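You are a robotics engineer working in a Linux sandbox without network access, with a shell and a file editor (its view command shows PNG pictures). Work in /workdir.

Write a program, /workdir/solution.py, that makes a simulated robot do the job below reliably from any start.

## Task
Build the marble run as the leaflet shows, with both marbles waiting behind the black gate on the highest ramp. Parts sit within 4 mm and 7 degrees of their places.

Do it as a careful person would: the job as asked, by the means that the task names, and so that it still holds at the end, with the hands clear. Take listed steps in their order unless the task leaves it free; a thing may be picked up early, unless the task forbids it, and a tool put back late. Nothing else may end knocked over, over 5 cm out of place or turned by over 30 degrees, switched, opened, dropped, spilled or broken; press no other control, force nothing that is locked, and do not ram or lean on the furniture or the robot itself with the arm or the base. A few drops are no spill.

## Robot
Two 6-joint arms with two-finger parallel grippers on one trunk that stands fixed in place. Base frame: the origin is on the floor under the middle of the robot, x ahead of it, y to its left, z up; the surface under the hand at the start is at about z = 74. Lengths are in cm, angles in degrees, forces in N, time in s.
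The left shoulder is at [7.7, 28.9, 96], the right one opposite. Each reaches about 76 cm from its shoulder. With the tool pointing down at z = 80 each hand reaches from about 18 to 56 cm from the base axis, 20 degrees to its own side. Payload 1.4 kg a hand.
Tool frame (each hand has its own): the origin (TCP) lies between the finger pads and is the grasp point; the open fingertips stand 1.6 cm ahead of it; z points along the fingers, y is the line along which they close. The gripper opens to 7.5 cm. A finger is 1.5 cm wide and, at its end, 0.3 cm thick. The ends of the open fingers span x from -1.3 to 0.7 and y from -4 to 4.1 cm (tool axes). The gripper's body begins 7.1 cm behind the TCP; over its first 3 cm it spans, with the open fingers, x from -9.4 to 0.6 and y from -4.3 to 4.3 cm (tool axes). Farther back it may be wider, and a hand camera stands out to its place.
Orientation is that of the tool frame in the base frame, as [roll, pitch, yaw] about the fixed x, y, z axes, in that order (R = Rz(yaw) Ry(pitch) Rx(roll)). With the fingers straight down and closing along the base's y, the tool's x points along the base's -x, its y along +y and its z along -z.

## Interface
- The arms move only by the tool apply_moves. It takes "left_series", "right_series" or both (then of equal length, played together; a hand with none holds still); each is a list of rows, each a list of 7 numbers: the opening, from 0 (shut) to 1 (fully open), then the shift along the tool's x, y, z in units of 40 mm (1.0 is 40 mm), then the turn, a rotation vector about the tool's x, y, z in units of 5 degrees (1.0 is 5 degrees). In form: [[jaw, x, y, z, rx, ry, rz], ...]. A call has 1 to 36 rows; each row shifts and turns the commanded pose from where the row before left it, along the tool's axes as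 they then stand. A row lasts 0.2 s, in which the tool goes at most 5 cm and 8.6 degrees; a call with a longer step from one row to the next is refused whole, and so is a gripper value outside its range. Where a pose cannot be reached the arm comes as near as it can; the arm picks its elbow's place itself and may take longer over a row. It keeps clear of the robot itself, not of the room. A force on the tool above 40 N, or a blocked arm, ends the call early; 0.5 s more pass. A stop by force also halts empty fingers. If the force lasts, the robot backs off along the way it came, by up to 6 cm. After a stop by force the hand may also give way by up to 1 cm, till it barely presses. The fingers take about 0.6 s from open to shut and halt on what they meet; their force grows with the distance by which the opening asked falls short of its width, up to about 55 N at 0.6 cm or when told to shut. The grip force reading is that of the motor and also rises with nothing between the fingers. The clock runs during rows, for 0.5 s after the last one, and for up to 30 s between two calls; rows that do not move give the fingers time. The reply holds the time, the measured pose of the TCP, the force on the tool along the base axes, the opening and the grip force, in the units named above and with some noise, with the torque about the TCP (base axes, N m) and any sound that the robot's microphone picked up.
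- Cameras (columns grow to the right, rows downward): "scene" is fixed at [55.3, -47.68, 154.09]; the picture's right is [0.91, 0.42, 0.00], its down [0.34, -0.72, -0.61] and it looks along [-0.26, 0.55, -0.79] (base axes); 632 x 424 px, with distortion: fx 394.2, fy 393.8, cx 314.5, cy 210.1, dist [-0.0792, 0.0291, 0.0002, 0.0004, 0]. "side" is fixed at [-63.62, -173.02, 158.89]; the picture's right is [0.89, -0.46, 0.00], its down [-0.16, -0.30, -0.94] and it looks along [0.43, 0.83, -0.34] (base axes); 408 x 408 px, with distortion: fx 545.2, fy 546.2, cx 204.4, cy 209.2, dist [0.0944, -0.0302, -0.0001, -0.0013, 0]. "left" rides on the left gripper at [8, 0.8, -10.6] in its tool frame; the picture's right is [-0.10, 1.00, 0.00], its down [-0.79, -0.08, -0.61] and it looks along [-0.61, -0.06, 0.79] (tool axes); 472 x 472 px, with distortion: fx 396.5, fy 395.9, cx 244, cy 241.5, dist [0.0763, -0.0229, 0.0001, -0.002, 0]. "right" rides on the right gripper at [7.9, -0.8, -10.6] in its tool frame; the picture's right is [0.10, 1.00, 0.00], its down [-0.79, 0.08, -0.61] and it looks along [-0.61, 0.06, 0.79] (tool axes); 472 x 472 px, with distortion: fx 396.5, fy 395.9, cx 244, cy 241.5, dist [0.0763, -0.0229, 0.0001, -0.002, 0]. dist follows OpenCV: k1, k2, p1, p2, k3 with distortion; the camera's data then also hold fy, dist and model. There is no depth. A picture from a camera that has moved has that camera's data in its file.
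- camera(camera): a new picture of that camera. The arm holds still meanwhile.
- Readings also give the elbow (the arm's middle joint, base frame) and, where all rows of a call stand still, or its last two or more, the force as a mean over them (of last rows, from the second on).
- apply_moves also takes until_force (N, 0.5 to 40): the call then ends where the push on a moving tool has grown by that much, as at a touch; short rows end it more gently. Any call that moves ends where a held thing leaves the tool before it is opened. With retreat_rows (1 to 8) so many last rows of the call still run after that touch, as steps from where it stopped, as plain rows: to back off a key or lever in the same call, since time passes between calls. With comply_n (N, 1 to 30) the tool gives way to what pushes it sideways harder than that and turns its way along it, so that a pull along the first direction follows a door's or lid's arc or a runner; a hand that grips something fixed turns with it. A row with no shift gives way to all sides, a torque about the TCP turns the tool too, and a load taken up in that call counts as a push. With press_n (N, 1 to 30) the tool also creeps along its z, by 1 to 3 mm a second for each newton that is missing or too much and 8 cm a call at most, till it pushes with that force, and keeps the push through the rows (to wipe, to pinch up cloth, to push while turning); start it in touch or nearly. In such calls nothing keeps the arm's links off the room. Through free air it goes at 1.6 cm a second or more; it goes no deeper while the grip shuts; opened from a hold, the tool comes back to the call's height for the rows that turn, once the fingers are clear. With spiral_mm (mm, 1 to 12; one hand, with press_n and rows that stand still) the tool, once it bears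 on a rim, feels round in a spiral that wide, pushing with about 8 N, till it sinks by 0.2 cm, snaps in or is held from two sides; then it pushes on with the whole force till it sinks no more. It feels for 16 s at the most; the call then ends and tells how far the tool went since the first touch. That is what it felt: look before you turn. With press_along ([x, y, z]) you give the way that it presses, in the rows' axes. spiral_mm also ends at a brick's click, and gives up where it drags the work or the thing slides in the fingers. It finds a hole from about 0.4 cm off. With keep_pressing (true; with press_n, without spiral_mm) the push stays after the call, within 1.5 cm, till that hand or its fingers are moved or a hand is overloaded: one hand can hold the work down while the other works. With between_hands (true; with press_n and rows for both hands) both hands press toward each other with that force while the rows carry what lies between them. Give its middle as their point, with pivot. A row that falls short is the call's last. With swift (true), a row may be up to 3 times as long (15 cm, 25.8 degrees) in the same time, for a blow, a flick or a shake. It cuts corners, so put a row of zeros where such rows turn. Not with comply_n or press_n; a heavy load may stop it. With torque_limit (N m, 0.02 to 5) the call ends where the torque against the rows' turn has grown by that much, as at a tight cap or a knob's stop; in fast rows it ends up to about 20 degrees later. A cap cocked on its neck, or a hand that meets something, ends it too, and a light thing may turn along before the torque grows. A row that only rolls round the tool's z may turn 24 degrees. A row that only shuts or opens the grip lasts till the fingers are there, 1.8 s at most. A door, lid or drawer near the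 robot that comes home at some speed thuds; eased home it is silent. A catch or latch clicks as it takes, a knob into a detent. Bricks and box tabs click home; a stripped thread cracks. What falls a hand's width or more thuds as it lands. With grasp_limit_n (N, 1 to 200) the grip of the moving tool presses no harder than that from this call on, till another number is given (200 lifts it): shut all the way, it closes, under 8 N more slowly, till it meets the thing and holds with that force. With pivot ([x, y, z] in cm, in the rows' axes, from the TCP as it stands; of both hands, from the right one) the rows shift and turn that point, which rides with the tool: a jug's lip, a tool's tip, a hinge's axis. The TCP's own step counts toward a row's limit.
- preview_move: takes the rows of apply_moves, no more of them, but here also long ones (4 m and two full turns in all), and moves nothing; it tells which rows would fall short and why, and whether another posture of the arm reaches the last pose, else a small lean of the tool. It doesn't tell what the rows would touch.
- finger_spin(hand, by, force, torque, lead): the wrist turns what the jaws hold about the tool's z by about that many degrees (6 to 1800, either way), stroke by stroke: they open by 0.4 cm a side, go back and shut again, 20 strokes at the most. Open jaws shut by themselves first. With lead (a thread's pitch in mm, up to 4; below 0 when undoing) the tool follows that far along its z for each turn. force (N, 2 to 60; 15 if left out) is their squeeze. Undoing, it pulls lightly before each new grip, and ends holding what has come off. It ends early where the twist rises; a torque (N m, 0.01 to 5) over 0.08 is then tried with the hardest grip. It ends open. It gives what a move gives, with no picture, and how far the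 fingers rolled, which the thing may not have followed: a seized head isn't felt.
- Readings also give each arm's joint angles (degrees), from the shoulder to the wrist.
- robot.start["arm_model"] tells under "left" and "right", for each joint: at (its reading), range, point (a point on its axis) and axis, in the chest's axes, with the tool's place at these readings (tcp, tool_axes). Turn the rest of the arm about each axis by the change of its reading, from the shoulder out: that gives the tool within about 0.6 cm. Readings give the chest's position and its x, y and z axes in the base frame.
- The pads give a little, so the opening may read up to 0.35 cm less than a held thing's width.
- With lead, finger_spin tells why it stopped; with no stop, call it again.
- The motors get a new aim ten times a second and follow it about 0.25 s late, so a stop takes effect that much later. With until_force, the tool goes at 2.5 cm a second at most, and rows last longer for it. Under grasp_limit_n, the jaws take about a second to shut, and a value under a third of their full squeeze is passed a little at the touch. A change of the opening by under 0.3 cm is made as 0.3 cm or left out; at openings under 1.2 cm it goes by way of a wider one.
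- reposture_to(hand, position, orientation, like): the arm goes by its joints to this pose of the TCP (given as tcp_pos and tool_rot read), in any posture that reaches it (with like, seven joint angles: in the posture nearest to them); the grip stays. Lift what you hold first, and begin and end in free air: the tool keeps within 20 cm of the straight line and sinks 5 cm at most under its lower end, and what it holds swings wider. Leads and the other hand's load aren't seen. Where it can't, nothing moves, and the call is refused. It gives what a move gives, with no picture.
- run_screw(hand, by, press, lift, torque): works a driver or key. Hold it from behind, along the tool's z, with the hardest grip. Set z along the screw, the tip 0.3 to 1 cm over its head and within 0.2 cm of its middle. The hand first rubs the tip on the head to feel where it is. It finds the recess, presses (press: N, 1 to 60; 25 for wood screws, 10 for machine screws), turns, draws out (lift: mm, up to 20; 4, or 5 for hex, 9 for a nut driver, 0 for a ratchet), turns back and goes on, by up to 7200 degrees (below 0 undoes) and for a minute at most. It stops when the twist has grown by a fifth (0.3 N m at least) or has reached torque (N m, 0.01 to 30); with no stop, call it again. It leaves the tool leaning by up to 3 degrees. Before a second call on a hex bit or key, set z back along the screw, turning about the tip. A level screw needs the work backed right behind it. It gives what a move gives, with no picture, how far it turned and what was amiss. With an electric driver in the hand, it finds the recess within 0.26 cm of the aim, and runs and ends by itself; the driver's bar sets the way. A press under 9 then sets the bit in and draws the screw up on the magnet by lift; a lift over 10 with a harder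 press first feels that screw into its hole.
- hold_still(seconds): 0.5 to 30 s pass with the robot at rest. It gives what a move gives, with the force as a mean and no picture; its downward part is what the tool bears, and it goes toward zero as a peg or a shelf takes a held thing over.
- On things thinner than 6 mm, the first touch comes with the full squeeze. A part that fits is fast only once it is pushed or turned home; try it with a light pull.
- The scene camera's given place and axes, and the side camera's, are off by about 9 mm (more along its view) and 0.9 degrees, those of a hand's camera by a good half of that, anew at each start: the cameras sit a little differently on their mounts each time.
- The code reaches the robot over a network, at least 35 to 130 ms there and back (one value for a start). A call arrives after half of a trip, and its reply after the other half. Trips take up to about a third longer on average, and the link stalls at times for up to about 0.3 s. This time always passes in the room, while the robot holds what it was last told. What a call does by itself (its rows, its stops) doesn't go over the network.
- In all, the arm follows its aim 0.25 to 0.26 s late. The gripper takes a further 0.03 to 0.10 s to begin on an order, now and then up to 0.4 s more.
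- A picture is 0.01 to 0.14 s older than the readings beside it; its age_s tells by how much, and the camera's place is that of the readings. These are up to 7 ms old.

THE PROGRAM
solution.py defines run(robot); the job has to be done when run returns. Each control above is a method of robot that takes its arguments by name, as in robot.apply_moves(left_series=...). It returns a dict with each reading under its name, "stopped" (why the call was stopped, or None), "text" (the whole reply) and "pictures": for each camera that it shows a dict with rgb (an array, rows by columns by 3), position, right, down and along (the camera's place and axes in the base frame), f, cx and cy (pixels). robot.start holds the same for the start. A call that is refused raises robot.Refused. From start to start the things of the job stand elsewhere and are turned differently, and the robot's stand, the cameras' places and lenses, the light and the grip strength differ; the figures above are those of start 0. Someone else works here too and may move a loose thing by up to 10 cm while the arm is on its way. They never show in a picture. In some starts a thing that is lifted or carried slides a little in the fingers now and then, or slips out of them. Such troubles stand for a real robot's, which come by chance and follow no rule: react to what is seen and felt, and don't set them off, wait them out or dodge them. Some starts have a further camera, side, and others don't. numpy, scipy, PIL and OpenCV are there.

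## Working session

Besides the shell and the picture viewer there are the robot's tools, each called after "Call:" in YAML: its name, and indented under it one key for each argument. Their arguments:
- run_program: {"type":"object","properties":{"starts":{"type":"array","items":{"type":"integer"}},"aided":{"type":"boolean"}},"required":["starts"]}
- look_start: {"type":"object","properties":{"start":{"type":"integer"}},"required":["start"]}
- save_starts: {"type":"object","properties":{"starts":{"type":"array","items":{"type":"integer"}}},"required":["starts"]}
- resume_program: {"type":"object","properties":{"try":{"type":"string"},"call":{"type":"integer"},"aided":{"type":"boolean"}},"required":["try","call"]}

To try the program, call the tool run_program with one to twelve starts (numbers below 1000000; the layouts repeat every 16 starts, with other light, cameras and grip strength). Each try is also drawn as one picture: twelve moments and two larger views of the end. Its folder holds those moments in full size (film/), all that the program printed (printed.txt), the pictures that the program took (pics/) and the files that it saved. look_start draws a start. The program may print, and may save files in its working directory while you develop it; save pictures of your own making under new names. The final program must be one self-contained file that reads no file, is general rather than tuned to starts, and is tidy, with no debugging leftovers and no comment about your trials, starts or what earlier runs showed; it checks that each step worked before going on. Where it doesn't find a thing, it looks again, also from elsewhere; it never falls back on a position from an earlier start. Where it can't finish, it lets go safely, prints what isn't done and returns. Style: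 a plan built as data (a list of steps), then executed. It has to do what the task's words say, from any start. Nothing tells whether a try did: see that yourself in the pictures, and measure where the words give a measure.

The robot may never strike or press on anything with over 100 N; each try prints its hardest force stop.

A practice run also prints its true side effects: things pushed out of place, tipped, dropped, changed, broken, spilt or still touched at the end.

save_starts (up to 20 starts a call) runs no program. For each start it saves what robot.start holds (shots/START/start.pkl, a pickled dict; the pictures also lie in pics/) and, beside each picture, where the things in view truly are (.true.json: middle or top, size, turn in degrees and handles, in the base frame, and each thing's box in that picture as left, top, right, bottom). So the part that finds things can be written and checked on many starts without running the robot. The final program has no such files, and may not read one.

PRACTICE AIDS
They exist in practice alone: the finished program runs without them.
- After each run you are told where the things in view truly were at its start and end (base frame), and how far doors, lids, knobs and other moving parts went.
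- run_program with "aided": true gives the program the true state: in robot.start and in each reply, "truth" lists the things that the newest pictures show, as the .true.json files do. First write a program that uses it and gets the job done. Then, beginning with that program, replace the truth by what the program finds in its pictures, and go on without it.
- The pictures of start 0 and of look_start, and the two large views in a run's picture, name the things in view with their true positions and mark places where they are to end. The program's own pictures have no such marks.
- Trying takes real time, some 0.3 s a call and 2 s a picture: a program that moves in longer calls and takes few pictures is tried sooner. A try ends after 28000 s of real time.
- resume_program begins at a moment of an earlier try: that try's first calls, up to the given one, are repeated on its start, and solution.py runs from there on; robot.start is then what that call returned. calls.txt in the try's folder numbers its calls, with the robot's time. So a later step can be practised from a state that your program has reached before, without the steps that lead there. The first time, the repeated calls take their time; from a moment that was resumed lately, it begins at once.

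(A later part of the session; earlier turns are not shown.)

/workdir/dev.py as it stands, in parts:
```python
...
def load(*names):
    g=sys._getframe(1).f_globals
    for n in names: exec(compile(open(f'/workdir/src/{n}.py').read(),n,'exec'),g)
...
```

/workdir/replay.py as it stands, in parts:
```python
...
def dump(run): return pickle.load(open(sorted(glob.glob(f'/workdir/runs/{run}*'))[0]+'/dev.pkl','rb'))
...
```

Call:
run_program:
  starts: [169,180,181,182,187,188,189,190,191]

```text
start 169: the program ran to its end; ended at 973 s after 465 calls; force stops 0; side effects: none; picture: runs/051_start169/film.png
truly, at the start (base frame, cm): marble run base middle [36.2, 4.3, 75.5], turned -38.0 degrees; catch cup middle [31.8, -21.7, 76.3], turned -100.0 degrees; red post middle [45.2, -23.5, 83.2], turned -100.0 degrees; wooden ramp middle [26.4, 30.3, 78.4], turned -87.0 degrees; yellow post middle [43.9, -30.9, 81.4], turned -100.0 degrees; wooden ramp middle [32.7, 30.6, 78.4], turned -87.0 degrees; green post middle [39.3, -22.5, 79.6], turned -100.0 degrees; wooden ramp middle [39.1, 30.9, 78.4], turned -87.0 degrees; blue post middle [37.0, -26.4, 77.8], turned 15.0 degrees; wooden ramp middle [45.5, 31.2, 78.4], turned -87.0 degrees; start gate middle [30.4, -29.6, 76.7], turned -100.0 degrees; glass marble middle [25.5, -17.4, 76.1], turned -2.0 degrees; glass marble middle [23.5, -26.3, 76.3], turned -100.0 degrees; ramp board middle [35.1, 30.7, 75.6], turned -87.0 degrees; post board middle [33.6, -25.6, 75.1], turned -100.0 degrees; marble run leaflet middle [70.1, 1.3, 87.3], turned -78.0 degrees
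truly, at the end (base frame, cm): marble run base middle [36.2, 4.3, 75.5], turned -38.0 degrees; catch cup middle [45.1, 5.8, 78.0], turned -48.0 degrees; red post middle [40.7, 8.4, 82.9], turned -38.0 degrees; wooden ramp middle [41.1, 8.0, 92.4], turned 142.0 degrees; yellow post middle [32.1, 8.7, 81.1], turned -128.0 degrees; wooden ramp middle [32.5, 9.2, 88.8], turned -128.0 degrees; green post middle [31.7, 0.1, 79.3], turned -38.0 degrees; wooden ramp middle [31.3, 0.5, 85.2], turned -38.0 degrees; blue post middle [40.3, -0.2, 77.5], turned 52.0 degrees; wooden ramp middle [40.0, -0.6, 81.6], turned 52.0 degrees; start gate middle [38.4, 10.1, 93.4], turned -38.0 degrees; glass marble middle [41.6, 7.9, 93.3], turned -69.0 degrees; glass marble middle [39.8, 9.5, 93.0], turned -122.0 degrees
The marble run is built.
[465c 175p 127s] end, robot time 973.0 MB 362

start 180: the program ran to its end; ended at 1036 s after 500 calls; force stops 0; side effects: none; picture: runs/051_start180/film.png
truly, at the start (base frame, cm): marble run base middle [42.1, -7.0, 75.5], turned -71.0 degrees; catch cup middle [36.4, -31.7, 76.3], turned 124.0 degrees; red post middle [48.8, -32.4, 83.2], turned -91.0 degrees; wooden ramp middle [32.2, 23.0, 78.4], turned -101.0 degrees; yellow post middle [48.7, -39.9, 81.4], turned -91.0 degrees; wooden ramp middle [38.5, 21.7, 78.4], turned -101.0 degrees; green post middle [42.8, -32.3, 79.6], turned -91.0 degrees; wooden ramp middle [44.6, 15.8, 78.1], turned -96.0 degrees; blue post middle [42.7, -39.8, 77.8], turned -91.0 degrees; wooden ramp middle [51.1, 19.3, 78.4], turned -101.0 degrees; start gate middle [35.1, -40.6, 76.7], turned -91.0 degrees; glass marble middle [28.0, -31.5, 76.3], turned -91.0 degrees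; glass marble middle [27.9, -38.5, 76.3], turned -91.0 degrees; ramp board middle [40.9, 21.3, 75.6], turned -101.0 degrees; post board middle [37.7, -36.2, 75.1], turned -91.0 degrees
truly, at the end (base frame, cm): marble run base middle [42.1, -7.0, 75.5], turned -71.0 degrees; catch cup middle [50.4, -10.6, 78.0], turned 142.0 degrees; red post middle [48.1, -6.1, 82.9], turned -71.0 degrees; wooden ramp middle [42.5, -13.2, 81.6], turned 19.0 degrees; yellow post middle [41.2, -1.0, 81.1], turned 19.0 degrees; wooden ramp middle [35.9, -7.4, 85.2], turned -71.0 degrees; green post middle [36.1, -8.0, 79.3], turned -71.0 degrees; wooden ramp middle [48.3, -6.7, 92.4], turned 109.0 degrees; blue post middle [43.1, -13.0, 77.5], turned -71.0 degrees; wooden ramp middle [41.8, -0.8, 88.8], turned -161.0 degrees; start gate middle [47.3, -3.3, 93.4], turned -71.0 degrees; glass marble middle [48.7, -7.0, 93.3], turned -112.0 degrees; glass marble middle [47.4, -4.9, 93.0], turned 138.0 degrees
ramp on the red post: the left arm cannot reach that far
The marble run is built.
[500c 191p 119s] end, robot time 1036.0 MB 228

start 181: the program ran to its end; ended at 1257 s after 492 calls; force stops 0; side effects: none; picture: runs/051_start181/film.png
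truly, at the start (base frame, cm): marble run base middle [34.1, 2.8, 75.5], turned 60.0 degrees; catch cup middle [32.4, -20.4, 76.3], turned -102.0 degrees; red post middle [45.6, -22.9, 83.2], turned -102.0 degrees; wooden ramp middle [24.5, 27.6, 78.4], turned -83.0 degrees; yellow post middle [44.0, -30.2, 81.4], turned -102.0 degrees; wooden ramp middle [30.8, 28.4, 78.4], turned -83.0 degrees; green post middle [39.8, -21.6, 79.6], turned -102.0 degrees; wooden ramp middle [37.2, 29.2, 78.4], turned -83.0 degrees; blue post middle [38.6, -25.4, 77.8], turned -14.0 degrees; wooden ramp middle [43.5, 30.0, 78.4], turned -83.0 degrees; start gate middle [30.6, -28.3, 76.7], turned -102.0 degrees; glass marble middle [25.4, -17.9, 76.3], turned -102.0 degrees; glass marble middle [23.9, -24.7, 76.3], turned -102.0 degrees; ramp board middle [33.2, 28.7, 75.6], turned -83.0 degrees; post board middle [34.0, -24.4, 75.1], turned -102.0 degrees; marble run leaflet middle [70.2, 0.7, 87.3], turned -80.0 degrees
truly, at the end (base frame, cm): marble run base middle [34.1, 2.8, 75.5], turned 60.0 degrees; catch cup middle [31.3, 11.2, 78.0], turned -72.0 degrees; red post middle [29.3, 6.7, 82.9], turned -30.0 degrees; wooden ramp middle [29.7, 7.2, 92.4], turned -120.0 degrees; yellow post middle [30.2, -1.9, 81.1], turned -29.0 degrees; wooden ramp middle [29.7, -1.6, 88.8], turned -29.0 degrees; green post middle [38.8, -1.0, 79.3], turned -29.0 degrees; wooden ramp middle [38.5, -1.5, 85.2], turned 61.0 degrees; blue post middle [37.9, 7.5, 77.5], turned -120.0 degrees; wooden ramp middle [38.4, 7.2, 81.6], turned 150.0 degrees; start gate middle [28.0, 4.1, 93.4], turned -120.0 degrees; glass marble middle [29.8, 7.7, 93.3], turned 133.0 degrees; glass marble middle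 [28.7, 5.4, 93.0], turned 34.0 degrees
ramp on the red post: the ramp is not where it was
ramp on the red post: the way to the ramp is not as planned
The marble run is built.
[492c 181p 374s] end, robot time 1256.8 MB 347

start 182: the program ran to its end; ended at 1039 s after 485 calls; force stops 0; side effects: none; picture: runs/051_start182/film.png
truly, at the start (base frame, cm): marble run base middle [41.9, -6.1, 75.5], turned -143.0 degrees; catch cup middle [42.0, -31.5, 76.3], turned -90.0 degrees; red post middle [55.5, -31.0, 83.2], turned -90.0 degrees; wooden ramp middle [36.4, 21.5, 78.4], turned -90.0 degrees; yellow post middle [55.5, -38.5, 81.4], turned -90.0 degrees; wooden ramp middle [42.8, 21.5, 78.4], turned -90.0 degrees; green post middle [49.5, -31.0, 79.6], turned -90.0 degrees; wooden ramp middle [49.2, 21.4, 78.4], turned -90.0 degrees; blue post middle [49.5, -38.5, 77.8], turned -90.0 degrees; wooden ramp middle [55.6, 21.4, 78.4], turned -90.0 degrees; start gate middle [42.0, -39.5, 76.7], turned -90.0 degrees; glass marble middle [32.3, -23.6, 75.2], turned 131.0 degrees; glass marble middle [36.1, -35.7, 76.1], turned -37.0 degrees; post board middle [44.5, -35.0, 75.1], turned -90.0 degrees; ramp board middle [45.2, 21.5, 75.6], turned -90.0 degrees
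truly, at the end (base frame, cm): marble run base middle [41.9, -6.1, 75.5], turned -143.0 degrees; catch cup middle [41.0, -15.1, 78.0], turned 53.0 degrees; red post middle [44.7, -11.5, 82.9], turned -53.0 degrees; wooden ramp middle [47.7, -3.8, 88.8], turned 127.0 degrees; yellow post middle [47.3, -3.3, 81.1], turned -53.0 degrees; wooden ramp middle [44.3, -11.9, 92.4], turned 37.0 degrees; green post middle [39.1, -0.8, 79.3], turned 37.0 degrees; wooden ramp middle [36.2, -8.5, 81.6], turned -53.0 degrees; blue post middle [36.5, -9.0, 77.5], turned -53.0 degrees; wooden ramp middle [39.6, -0.4, 85.2], turned -143.0 degrees; start gate middle [47.0, -9.8, 93.4], turned 37.0 degrees; glass marble middle [44.1, -12.5, 93.3], turned -58.0 degrees; glass marble middle [45.9, -10.7, 93.0], turned -75.0 degrees
The marble run is built.
[485c 181p 123s] end, robot time 1038.6 MB 385

start 187: the program ran to its end; ended at 998 s after 489 calls; force stops 0; side effects: none; picture: runs/051_start187/film.png
truly, at the start (base frame, cm): marble run base middle [42.7, -5.1, 75.5], turned -109.0 degrees; catch cup middle [35.7, -30.5, 76.3], turned -92.0 degrees; red post middle [49.2, -30.6, 83.2], turned -92.0 degrees; wooden ramp middle [27.4, 20.4, 78.4], turned -99.0 degrees; yellow post middle [48.8, -38.1, 81.4], turned -92.0 degrees; wooden ramp middle [33.8, 19.5, 78.4], turned -99.0 degrees; green post middle [43.2, -30.3, 79.6], turned -92.0 degrees; wooden ramp middle [40.1, 18.5, 78.4], turned -99.0 degrees; blue post middle [42.2, -34.4, 77.8], turned 161.0 degrees; wooden ramp middle [46.4, 17.5, 78.4], turned -99.0 degrees; start gate middle [35.3, -38.5, 76.7], turned -92.0 degrees; glass marble middle [25.9, -19.7, 75.2], turned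 -76.0 degrees; glass marble middle [28.1, -36.2, 76.3], turned -92.0 degrees; ramp board middle [36.1, 19.1, 75.6], turned -99.0 degrees; post board middle [38.0, -34.1, 75.1], turned -92.0 degrees; marble run leaflet middle [70.4, -11.5, 87.3], turned -86.0 degrees
truly, at the end (base frame, cm): marble run base middle [42.7, -5.1, 75.5], turned -109.0 degrees; catch cup middle [47.0, -12.9, 78.0], turned 53.0 degrees; red post middle [48.1, -7.9, 82.9], turned -19.0 degrees; wooden ramp middle [39.3, -10.3, 81.6], turned -19.0 degrees; yellow post middle [45.6, 0.3, 81.1], turned -19.0 degrees; wooden ramp middle [37.5, -1.6, 85.2], turned -108.0 degrees; green post middle [37.3, -2.2, 79.3], turned -109.0 degrees; wooden ramp middle [46.1, 0.1, 88.8], turned 161.0 degrees; blue post middle [39.8, -10.5, 77.5], turned -19.0 degrees; wooden ramp middle [47.9, -8.5, 92.4], turned 71.0 degrees; start gate middle [49.0, -5.2, 93.4], turned 71.0 degrees; glass marble middle [47.5, -8.9, 93.3], turned 8.0 degrees; glass marble middle [48.4, -6.5, 93.0], turned 171.0 degrees
The marble run is built.
[489c 196p 119s] end, robot time 998.0 MB 300

start 188: the program ran to its end; ended at 1233 s after 540 calls; force stops 0; side effects: none; picture: runs/051_start188/film.png
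truly, at the start (base frame, cm): marble run base middle [36.3, -6.2, 75.5], turned -168.0 degrees; catch cup middle [32.6, -25.5, 76.3], turned -96.0 degrees; red post middle [46.1, -26.4, 83.2], turned -96.0 degrees; wooden ramp middle [24.5, 16.9, 78.4], turned -68.0 degrees; yellow post middle [45.3, -33.8, 81.4], turned -96.0 degrees; wooden ramp middle [30.5, 19.3, 78.4], turned -68.0 degrees; green post middle [40.1, -25.8, 79.6], turned -96.0 degrees; wooden ramp middle [36.4, 21.6, 78.4], turned -68.0 degrees; blue post middle [39.3, -33.2, 77.8], turned -96.0 degrees; wooden ramp middle [41.0, 25.2, 78.1], turned 111.0 degrees; start gate middle [31.8, -33.5, 76.7], turned -96.0 degrees; glass marble middle [17.2, -13.4, 75.2], turned -176.0 degrees; glass marble middle [24.7, -30.7, 76.3], turned -96.0 degrees; ramp board middle [32.7, 20.1, 75.6], turned -68.0 degrees; post board middle [34.7, -29.2, 75.1], turned -96.0 degrees; marble run leaflet middle [68.0, -6.1, 87.3], turned -73.0 degrees
truly, at the end (base frame, cm): marble run base middle [36.3, -6.2, 75.5], turned -168.0 degrees; catch cup middle [31.7, -13.9, 78.0], turned 170.0 degrees; red post middle [36.5, -12.3, 82.9], turned 12.0 degrees; wooden ramp middle [35.9, -12.4, 92.4], turned 12.0 degrees; yellow post middle [42.4, -6.0, 81.1], turned -78.0 degrees; wooden ramp middle [42.5, -6.6, 88.8], turned 102.0 degrees; green post middle [36.1, -0.2, 79.3], turned 12.0 degrees; wooden ramp middle [36.7, 0.0, 85.2], turned -168.0 degrees; blue post middle [30.2, -6.5, 77.5], turned 12.0 degrees; wooden ramp middle [30.1, -5.8, 81.6], turned -78.0 degrees; start gate middle [39.3, -11.7, 93.4], turned -168.0 degrees; glass marble middle [37.8, -11.7, 93.0], turned 16.0 degrees; glass marble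 middle [35.6, -12.7, 93.3], turned 4.0 degrees
The marble run is built.
[540c 205p 193s] end, robot time 1233.4 MB 323

start 189: the program ran to its end; ended at 1106 s after 591 calls; force stops 0; side effects: none; picture: runs/051_start189/film.png
truly, at the start (base frame, cm): marble run base middle [39.9, -3.1, 75.5], turned -92.0 degrees; catch cup middle [36.0, -32.4, 76.3], turned -90.0 degrees; red post middle [49.5, -31.9, 83.2], turned -90.0 degrees; wooden ramp middle [28.9, 21.3, 78.4], turned -93.0 degrees; yellow post middle [49.6, -39.4, 81.4], turned -90.0 degrees; wooden ramp middle [35.3, 21.1, 78.4], turned -93.0 degrees; green post middle [43.5, -31.9, 79.6], turned -90.0 degrees; wooden ramp middle [41.7, 20.8, 78.4], turned -93.0 degrees; blue post middle [43.6, -39.4, 77.8], turned -90.0 degrees; wooden ramp middle [49.6, 24.1, 78.1], turned 73.0 degrees; start gate middle [36.1, -40.4, 76.7], turned -90.0 degrees; glass marble middle [28.3, -19.3, 75.2], turned -36.0 degrees; glass marble middle [28.8, -38.5, 76.3], turned -90.0 degrees; post board middle [38.6, -35.9, 75.1], turned -90.0 degrees; ramp board middle [37.7, 21.0, 75.6], turned -93.0 degrees; marble run leaflet middle [73.2, -8.7, 87.3], turned -78.0 degrees
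truly, at the end (base frame, cm): marble run base middle [39.9, -3.1, 75.5], turned -92.0 degrees; catch cup middle [46.3, -9.4, 78.0], turned 104.0 degrees; red post middle [45.9, -4.3, 82.9], turned -93.0 degrees; wooden ramp middle [34.0, -1.3, 85.2], turned -91.0 degrees; yellow post middle [41.1, 2.9, 81.1], turned -2.0 degrees; wooden ramp middle [41.7, 2.8, 88.8], turned 179.0 degrees; green post middle [33.9, -1.9, 79.3], turned -92.0 degrees; wooden ramp middle [45.8, -4.9, 92.4], turned 86.0 degrees; blue post middle [38.7, -9.1, 77.5], turned -92.0 degrees; wooden ramp middle [38.1, -9.1, 81.6], turned -2.0 degrees; start gate middle [46.1, -1.4, 93.4], turned 86.0 degrees; glass marble middle [46.0, -5.4, 93.3], turned 106.0 degrees; glass marble middle [45.9, -2.9, 93.0], turned 135.0 degrees
ramp on the red post: the right arm was stopped: out of reach
The marble run is built.
[591c 223p 135s] end, robot time 1105.6 MB 310

start 190: the program ran to its end; ended at 1235 s after 523 calls; force stops 0; side effects: none; picture: runs/051_start190/film.png
truly, at the start (base frame, cm): marble run base middle [47.4, 8.7, 75.5], turned -37.0 degrees; catch cup middle [41.8, -15.8, 76.3], turned -101.0 degrees; red post middle [55.1, -17.8, 83.2], turned -101.0 degrees; wooden ramp middle [35.9, 35.4, 78.4], turned -85.0 degrees; yellow post middle [53.7, -25.2, 81.4], turned -101.0 degrees; wooden ramp middle [42.3, 36.0, 78.4], turned -85.0 degrees; green post middle [49.3, -16.7, 79.6], turned -101.0 degrees; wooden ramp middle [48.6, 36.6, 78.4], turned -85.0 degrees; blue post middle [47.8, -24.0, 77.8], turned -101.0 degrees; wooden ramp middle [66.3, 40.2, 75.5], turned -87.0 degrees; start gate middle [40.3, -23.6, 76.7], turned -101.0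 degrees; glass marble middle [36.7, -10.8, 76.1], turned -38.0 degrees; glass marble middle [34.6, -22.5, 76.1], turned 53.0 degrees; ramp board middle [44.6, 36.2, 75.6], turned -85.0 degrees; post board middle [43.6, -19.7, 75.1], turned -101.0 degrees
truly, at the end (base frame, cm): marble run base middle [47.4, 8.7, 75.5], turned -37.0 degrees; catch cup middle [56.3, 10.3, 78.0], turned -62.0 degrees; red post middle [51.9, 12.9, 82.9], turned -37.0 degrees; wooden ramp middle [52.4, 12.5, 92.4], turned 143.0 degrees; yellow post middle [43.3, 13.1, 81.1], turned -37.0 degrees; wooden ramp middle [43.6, 13.6, 88.8], turned -127.0 degrees; green post middle [43.0, 4.5, 79.3], turned -37.0 degrees; wooden ramp middle [42.5, 4.9, 85.2], turned -37.0 degrees; blue post middle [51.6, 4.3, 77.5], turned -37.0 degrees; wooden ramp middle [51.2, 3.8, 81.6], turned 53.0 degrees; start gate middle [49.6, 14.6, 93.4], turned -37.0 degrees; glass marble middle [52.5, 12.0, 93.3], turned 96.0 degrees; glass marble middle [50.6, 13.6, 93.0], turned -11.0 degrees
gate: the gate was not gripped as meant
gate: the gate was not gripped as meant
gate: the gate was not gripped as meant
The marble run is built.
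[523c 180p 170s] end, robot time 1235.4 MB 228

start 191: the program ran to its end; ended at 1170 s after 289 calls; force stops 0; side effects: none; picture: runs/051_start191/film.png
truly, at the start (base frame, cm): marble run base middle [46.5, -4.5, 75.5], turned -81.0 degrees; catch cup middle [42.0, -28.5, 76.3], turned 104.0 degrees; red post middle [56.3, -27.6, 83.2], turned -92.0 degrees; wooden ramp middle [33.9, 20.7, 78.4], turned -77.0 degrees; yellow post middle [56.1, -35.1, 81.4], turned -92.0 degrees; wooden ramp middle [40.1, 22.2, 78.4], turned -77.0 degrees; green post middle [50.3, -27.4, 79.6], turned -92.0 degrees; wooden ramp middle [46.3, 23.6, 78.4], turned -77.0 degrees; blue post middle [50.1, -34.9, 77.8], turned -92.0 degrees; wooden ramp middle [52.6, 25.0, 78.4], turned -77.0 degrees; start gate middle [42.5, -35.7, 76.7], turned -92.0 degrees; glass marble middle [45.6, -20.1, 75.2], turned 151.0 degrees; glass marble middle [35.3, -33.4, 76.3], turned -92.0 degrees; post board middle [45.2, -31.2, 75.1], turned -92.0 degrees; ramp board middle [42.4, 22.7, 75.6], turned -77.0 degrees
truly, at the end (base frame, cm): marble run base middle [46.5, -5.1, 75.5], turned -79.0 degrees; catch cup middle [54.1, -9.6, 78.0], turned -65.0 degrees; red post middle [56.3, -27.6, 83.2], turned -92.0 degrees; wooden ramp middle [33.9, 20.7, 78.4], turned -77.0 degrees; yellow post middle [56.1, -35.1, 81.4], turned -92.0 degrees; wooden ramp middle [40.1, 22.2, 78.4], turned -77.0 degrees; green post middle [40.4, -5.3, 79.3], turned -79.0 degrees; wooden ramp middle [39.3, 3.3, 79.1], turned -76.0 degrees; blue post middle [46.7, -11.2, 77.5], turned -79.0 degrees; wooden ramp middle [46.1, -11.3, 81.6], turned 11.0 degrees; start gate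 middle [42.5, -35.7, 76.7], turned -92.0 degrees; glass marble middle [35.3, -33.4, 76.3], turned -92.0 degrees; ramp board middle [42.4, 22.7, 75.6], turned -77.0 degrees; marble run leaflet middle [72.1, 2.1, 87.3], turned -89.0 degrees
ramp on the green post: the ramp does not sit as the leaflet shows
ramp on the green post: the ramp is not where it was
~~~~^^^^^^^^^^^^
  File "solution.py", line 2906, in g
    r = f(self, *a, **k)
  File "solution.py", line 1253, in follow
    self.send(np.where(moving, aims + aims[-1:] * 2 + [self.lead(path[-1])], self.aim))
    ~~~~~~~~~^^^^^^^^^^^^^^^^^^^^^^^^^^^^^^^^^^^^^^^^^^^^^^^^^^^^^^^^^^^^^^^^^^^^^^^^^^
  File "solution.py", line 2906, in g
    r = f(self, *a, **k)
  File "solution.py", line 1211, in send
    reply = self.robot.apply_moves(**{self.name + '_series': some.tolist()}, **options)
  File "solution.py", line 2894, in g
    if time.process_time() > 750: raise RuntimeError('practice limit')
                                  ^^^^^^^^^^^^^^^^^^^^^^^^^^^^^^^^^^^^
RuntimeError: practice limit

[289c 105p 760s] end, robot time 1169.8 MB 286
```

```bash
cd /workdir; ./lg 051_start191 "WORK ramp on the green" | cut -c1-220 | head -90
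```

```text
[192c 70p 47s] WORK ramp on the green post
[192c 70p 48s] route ramp [46.17 23.95 78.53] ['take left .3 [-5.1 . 4.5] [.2 . -1.]', 'put left .2 [-5.1 . 4.5] [.2 . -1.]']
[196c 71p 49s] loose ramp [46.04 23.88 78.36] .82/515 [.01 .04 .11 .22 -.16 -.16]
[198c 72p 49s] loose ramp [46.06 23.86 78.41] .74/411 [-. .05 .12 .23 .32 -.05]
[200c 72p 49s] grip left 0 3.73
[202c 73p 50s] held by left .64/350 [.03 -.01 -.04 .15 -.25 .]
[202c 73p 50s] WORK ramp on the green post
[202c 73p 50s] route ramp [45.95 23.92 82.71] ['put left .2 [-5. . 4.4] [.2 . -1.]']
[207c 74p 52s] resync left
[209c 75p 52s] lined up h 1.03 [.17 -1.93 -2.91 -1.05 -1.49] bias [. -. -.] 
[213c 76p 53s] pressed to 1.10: h .34 F [1.5 2.5 .1] slid [. . .] 
[216c 77p 53s] pressed to -.40: h .13 F [-3. 2.6 1.1] slid [-. -.01 -.64] 
[216c 77p 53s] entered h .13 
[217c 77p 53s] grip left 7.1 7.1
[219c 78p 54s] CHECK ramp on the green post gone .45/905/0.5 .21/303/0.6 .17/508/1.0 
[219c 78p 54s] WORK ramp on the green post
[222c 79p 54s] CHECK ramp on the green post gone .50/1239/0.6 .16/511/1.0 .18/520/1.0 
[224c 80p 55s] CHECK ramp on the green post gone .44/1402/0.7 .12/536/1.0 .13/531/1.0 
[226c 81p 55s] CHECK ramp on the green post gone .54/1410/0.7 .17/516/1.0 .17/456/0.9 
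[228c 82p 56s] CHECK ramp on the green post gone .49/1267/0.7 .20/519/1.0 .27/527/1.0 
[228c 82p 56s] forget ramp [40.03 -4.21 85.11]
[228c 82p 56s] TROUBLE the ramp does not sit as the leaflet shows
[228c 82p 56s] WORK green post
[230c 83p 56s] CHECK green post right .78/920/0.6 .77/147/0.8 .76/147/0.8 [.01 -.02 -. .03 -.03 .17] 
[230c 83p 56s] WORK ramp on the green post
[238c 86p 124s] resync left
[240c 87p 174s] route ramp [39.04 3.54 79.9] ['take right .8 [.2 . 3.8] [-.5 . -.9]', 'put right 1.3 [.2 . 3.8] [-.5 . -.9]']
[241c 87p 174s] resync left
[244c 88p 174s] forget ramp [39.04 3.54 79.9]
[244c 88p 183s] TROUBLE the ramp is not where it was
[246c 89p 183s] WORK ramp on the green post
[247c 89p 183s] resync right
[251c 90p 228s] resync left
[261c 94p 400s] resync left
[265c 95p 430s] resync right
RuntimeError: practice limit

[289c 105p 760s] end, robot time 1169.8 MB 286
```

View /workdir/runs/051_start191/film.png

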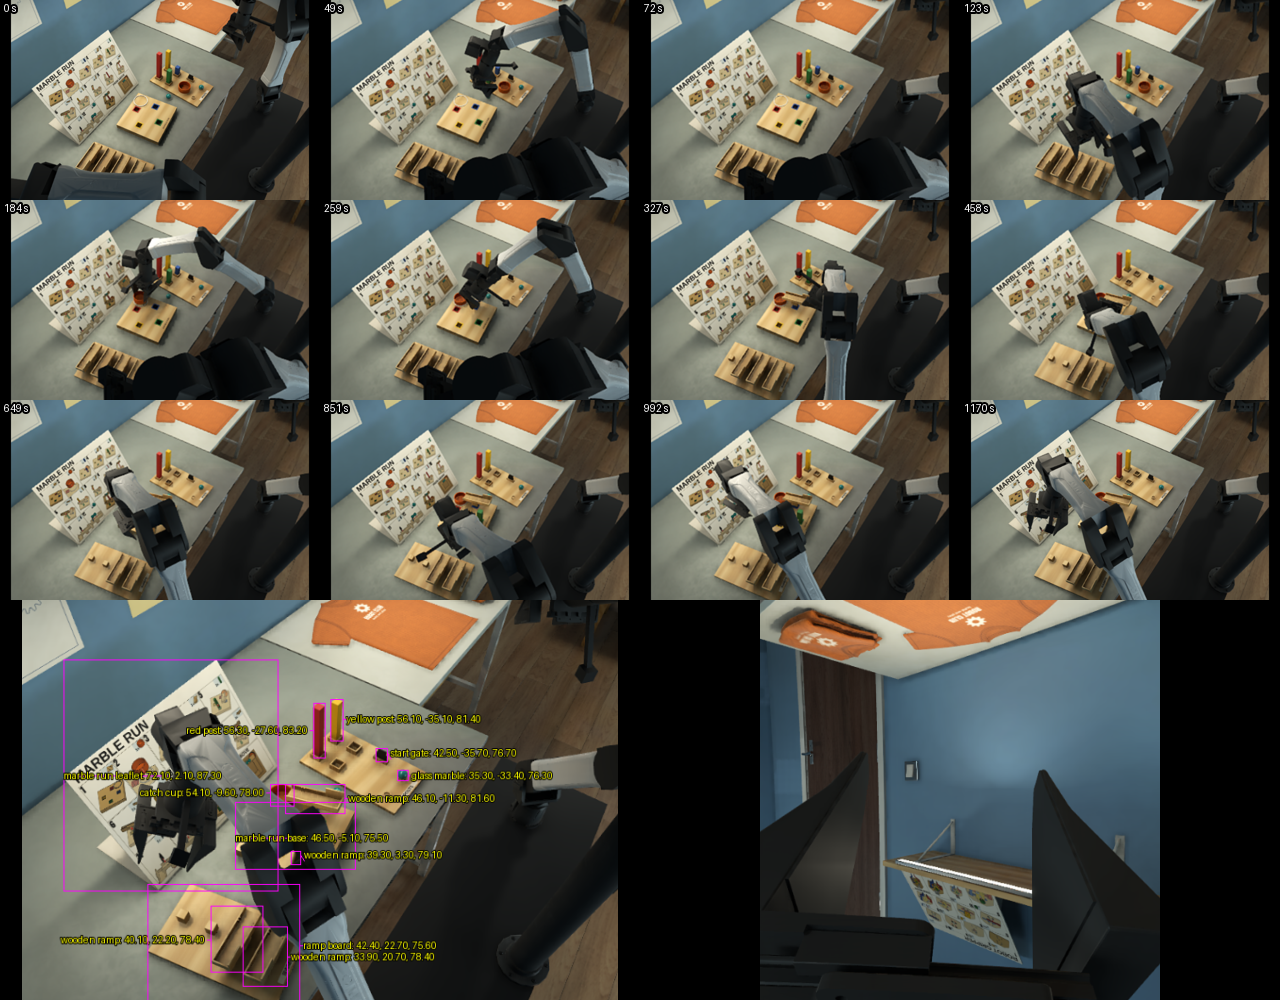

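```bash
cd /workdir; ./lg 051_start191 "WORK ramp on the green" -v | cut -c1-220 | sed -n 8,40p; python3 view.py 051_start191 3 0.85 73 74 75 76 77 78; python3 - <<'E'
import pickle,numpy as np
np.set_printoptions(precision=1,suppress=True,linewidth=200)
D=pickle.load(open('/workdir/runs/051_start191/dev.pkl','rb'))
for n,q0,aim0,aims,q1,F,c in D['sends']:
    if 201<=c<=213: print(c,n,'from',q0,'aim',aims[-1],'got',q1,'F',F,len(aims))
E
```

```text
[200c 72p 49s] grip left 0 3.73
[202c 73p 50s] held by left .64/350 [.03 -.01 -.04 .15 -.25 .]
[202c 73p 50s] WORK ramp on the green post
[202c 73p 50s] route ramp [45.95 23.92 82.71] ['put left .2 [-5. . 4.4] [.2 . -1.]']
[203c 73p 50s] . follow left [.23 -.44 1.01 -.6 -.01 .32]
[204c 73p 50s] . follow left [.43 -1.11 -.59 -.72 -.31 .31]
[205c 74p 52s] . see h 2.19 miss [.52 -2.47 -39.25 -6.03 -.28] held .69/187 [.16 1.64 12.09] build .56/736 [.16 .14 .08]
[207c 74p 52s] resync left
[208c 74p 52s] . follow left [-.37 .46 .49 3.51 2.34 -.34]
[209c 75p 52s] . see h 1.03 miss [.17 -1.93 -2.91 -1.05 -1.49] held .67/187 [-. -. -.] build .59/687 [-.18 -.38 -.18]
[209c 75p 52s] lined up h 1.03 [.17 -1.93 -2.91 -1.05 -1.49] bias [. -. -.] 
[211c 75p 52s] . follow left [-.89 -.15 .27 3.7 1.29 -.11]
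[213c 76p 53s] . see h .34 miss [.05 -1.75 -1.83 -.71 -1.56] held .66/187 [. . .] build .55/692 [-.08 -.12 .]
[213c 76p 53s] pressed to 1.10: h .34 F [1.5 2.5 .1] slid [. . .] 
[214c 76p 53s] . follow left [-1.16 -1.04 -.43 3.95 -.13 -.02]
[216c 77p 53s] . see h .13 miss [-.21 -1.66 .64 .61 -.93] held .80/193 [-. -.01 -.64] build .58/663 [-.07 -.54 -.]
[216c 77p 53s] pressed to -.40: h .13 F [-3. 2.6 1.1] slid [-. -.01 -.64] 
[216c 77p 53s] entered h .13 
[217c 77p 53s] grip left 7.1 7.1
[218c 77p 53s] . follow left [.07 .64 -.93 .73 .15 -.02]
[219c 78p 54s] CHECK ramp on the green post gone .45/905/0.5 .21/303/0.6 .17/508/1.0 
[219c 78p 54s] WORK ramp on the green post
[220c 78p 54s] . follow left [.28 -.29 .08 -.72 .11 -.1]
[221c 78p 54s] . follow right [.14 .84 -1.01 .52 -.03 .16]
[222c 79p 54s] CHECK ramp on the green post gone .50/1239/0.6 .16/511/1.0 .18/520/1.0 
[224c 80p 55s] CHECK ramp on the green post gone .44/1402/0.7 .12/536/1.0 .13/531/1.0 
[226c 81p 55s] CHECK ramp on the green post gone .54/1410/0.7 .17/516/1.0 .17/456/0.9 
[228c 82p 56s] CHECK ramp on the green post gone .49/1267/0.7 .20/519/1.0 .27/527/1.0 
[228c 82p 56s] forget ramp [40.03 -4.21 85.11]
[228c 82p 56s] TROUBLE the ramp does not sit as the leaflet shows
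[228c 82p 56s] WORK green post
[229c 82p 56s] . follow right [-.01 .17 -.69 .2 .11 -.29]
[230c 83p 56s] CHECK green post right .78/920/0.6 .77/147/0.8 .76/147/0.8 [.01 -.02 -. .03 -.03 .17] 
73; left; ramp 0.65/350
74; left; ramp 0.45/177; ramp 0.18/332; ramp 0.23/341; ramp 0.22/280; base+blue +green+cup+ramp 0.56/736
75; left; ramp 0.72/189; base+blue +green+cup+ramp 0.59/687
76; left; ramp 0.68/189; base+blue +green+cup+ramp 0.55/692
77; left; ramp 0.80/193; base+blue +green+cup+ramp 0.58/663
78; left; base+blue +green+cup+ramp+ramp 0.45/905; ramp 0.21/303; ramp 0.17/508
201 left from [  4.1  38.6  95.5  44.8  78.1 -72. ] aim [  4.2  34.1  90.9  53.3  78.1 -72.2] got [  4.1  34.5  91.6  53.2  78.1 -72. ] F [ 0.   0.6 -1.6] 12
203 left from [  4.1  34.5  91.6  53.2  78.1 -72. ] aim [ 40.7  30.9  58.6  71.7  80.3 -38.8] got [ 40.9  30.7  60.2  71.2  80.4 -38.5] F [-0.9  0.6 -1.3] 19
204 left from [ 40.9  30.7  60.2  71.2  80.4 -38.5] aim [ 40.7  42.9  58.6  71.7  80.3 -38.8] got [ 41.1  42.   58.6  71.1  80.1 -38.5] F [-4.8  2.7  0.2] 9
207 left from [ 41.1  42.   58.6  71.1  80.1 -38.5] aim [ 27.4  17.2 113.4  11.5  48.5 -38.9] got [ 27.1  17.7 114.5  14.9  50.9 -39. ] F [ 0.5  2.6 -1.7] 57
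210 left from [ 27.   17.8 114.5  15.2  51.1 -39.2] aim [ 27.1  17.8 114.5  14.9  50.9 -39. ] got [ 26.9  18.3 114.5  15.4  51.2 -39.2] F [ 0.6  0.1 -0.2] 6
211 left from [ 26.9  18.3 114.5  15.4  51.2 -39.2] aim [ 28.   18.6 114.9   8.6  48.9 -38.1] got [ 27.1  18.6 115.7  12.5  50.5 -38.2] F [-3.4  5.2  0.5] 15
212 left from [ 27.1  18.6 115.7  12.5  50.5 -38.2] aim [ 27.1  18.4 115.2  12.4  50.2 -38.2] got [ 26.9  18.6 115.7  12.7  50.5 -38.3] F [1.5 2.5 0.1] 2
```

View /workdir/tmp/m.png

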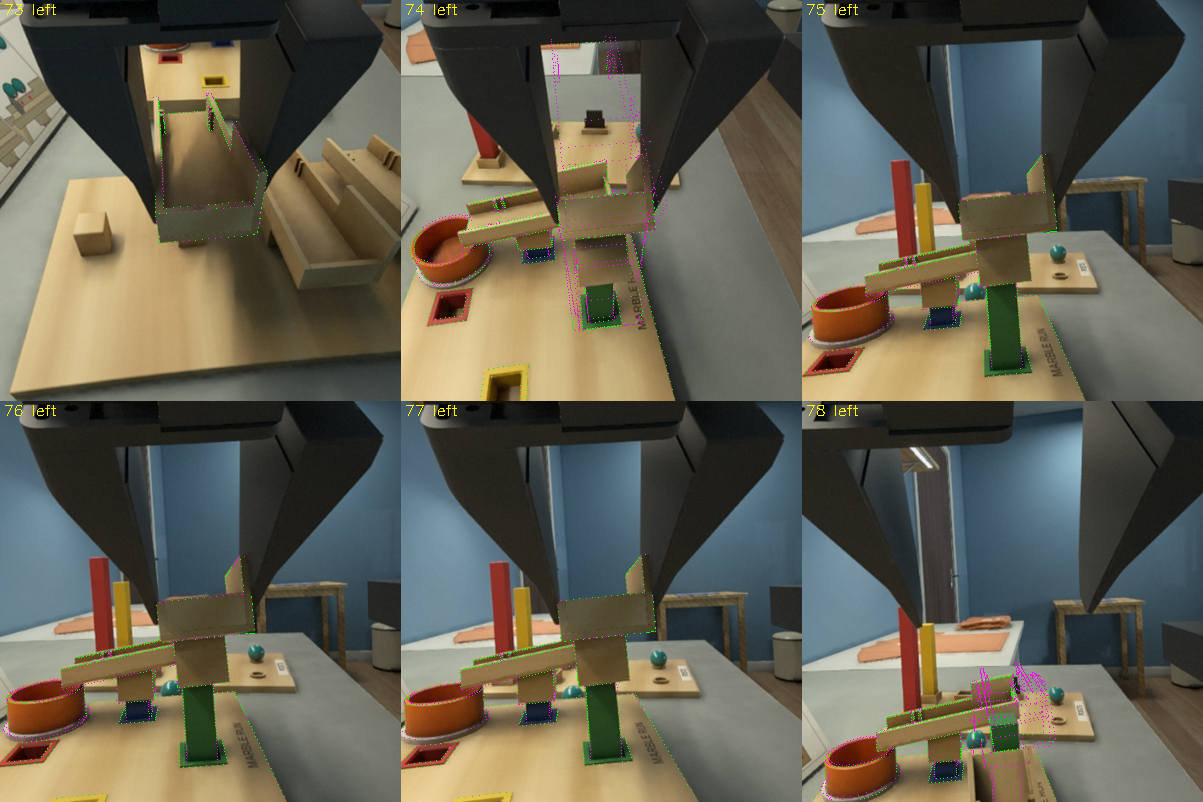

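```bash
cd /workdir; python3 view.py 051_start191 4 0.7 79:none 80:none 82:none 84:none 85:none 86:none 87:none 88:none; python3 - <<'E'
from replay import *
np.set_printoptions(precision=2,suppress=True,linewidth=200)
D=dump('051_start191')
for n in range(84,106):
    S=D['shots'][n]; F=[f for f in S['fits'] if f['names']==['ramp'] and not f['known'][0] and np.linalg.norm(f['poses'][0][:2,3]-(39.3,3.3))<5]
    F.sort(key=lambda f:-f['match']*f['share'])
    print(n,S['arm'],len(S['fits']),[('%.2f/%d/%.1f'%(f['match'],f['count'],f['share']),f['poses'][0][:3,3].round(1),f['poses'][0][:3,2].round(2)) for f in F[:2]])
E
```

```text
79; right
80; right
82; right
84; right
85; None
86; right
87; left
88; right
84 right 50 [('0.20/448/0.9', array([40.3, -1.3, 76.6]), array([-0., -0.,  1.])), ('0.20/448/0.9', array([40.3, -1.3, 76.6]), array([-0., -0.,  1.]))]
85 None 13 [('0.48/483/1.0', array([39.4,  3.9, 74.9]), array([-0.,  0.,  1.])), ('0.45/516/1.0', array([39. ,  4.4, 76.6]), array([-0.,  0.,  1.]))]
86 right 100 []
87 left 80 [('0.69/510/1.0', array([39.7,  0.7, 77.8]), array([-0.19,  0.81,  0.56])), ('0.67/530/1.0', array([39.9,  0.6, 78. ]), array([-0.24,  0.83,  0.5 ]))]
88 right 18 [('0.41/506/0.9', array([40. , -0.8, 76.6]), array([0.03, 0.01, 1.  ])), ('0.40/426/0.8', array([36.1,  1.4, 76.6]), array([ 0.01, -0.  ,  1.  ]))]
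89 right 1 []
90 left 77 [('0.71/493/1.0', array([39.7,  0.6, 77.8]), array([-0.19,  0.81,  0.56])), ('0.71/492/1.0', array([39.7,  0.6, 77.8]), array([-0.19,  0.81,  0.56]))]
91 None 59 [('0.47/483/1.0', array([39.4,  3.9, 74.9]), array([-0.,  0.,  1.])), ('0.50/459/0.9', array([39.1,  3.7, 77.4]), array([ 0.22, -0.48,  0.85]))]
92 right 100 []
93 left 71 [('0.70/508/1.0', array([39.7,  0.6, 77.8]), array([-0.19,  0.81,  0.56])), ('0.70/508/1.0', array([39.7,  0.6, 77.8]), array([-0.19,  0.81,  0.56]))]
94 left 73 [('0.67/524/1.0', array([40. ,  0.6, 78.1]), array([-0.25,  0.85,  0.47])), ('0.67/524/1.0', array([40. ,  0.6, 78.1]), array([-0.25,  0.85,  0.47]))]
95 right 54 [('0.41/459/0.9', array([36.1, -0.3, 76.7]), array([ 0.03, -0.01,  1.  ])), ('0.41/459/0.9', array([36.1, -0.3, 76.7]), array([ 0.03, -0.01,  1.  ]))]
96 left 101 [('0.55/482/0.9', array([38.9,  0.9, 76.1]), array([-0.02,  0.61,  0.79])), ('0.48/499/1.0', array([38.7,  4.2, 74.4]), array([-0.01, -0.01,  1.  ]))]
97 left 29 [('0.71/520/1.0', array([39.8,  0.8, 77.7]), array([-0.2 ,  0.81,  0.56])), ('0.71/521/1.0', array([39.8,  0.8, 77.8]), array([-0.2 ,  0.81,  0.55]))]
98 left 85 [('0.82/450/0.8', array([39.7,  0.8, 77.7]), array([-0.19,  0.81,  0.56])), ('0.82/450/0.8', array([39.7,  0.8, 77.7]), array([-0.19,  0.81,  0.56]))]
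99 left 50 [('0.38/436/0.9', array([41. ,  5.1, 80.3]), array([-0.09, -0.4 , -0.91])), ('0.35/455/0.9', array([42.7,  0.5, 81. ]), array([ 0.06,  0.41, -0.91]))]
100 left 15 []
101 left 47 [('0.57/457/0.9', array([42.6,  5.2, 78.9]), array([-0.96, -0.25, -0.15])), ('0.57/458/0.9', array([42.6,  5.2, 78.9]), array([-0.96, -0.25, -0.15]))]
102 left 60 []
103 right 99 []
104 right 98 []
105 left 36 []
```

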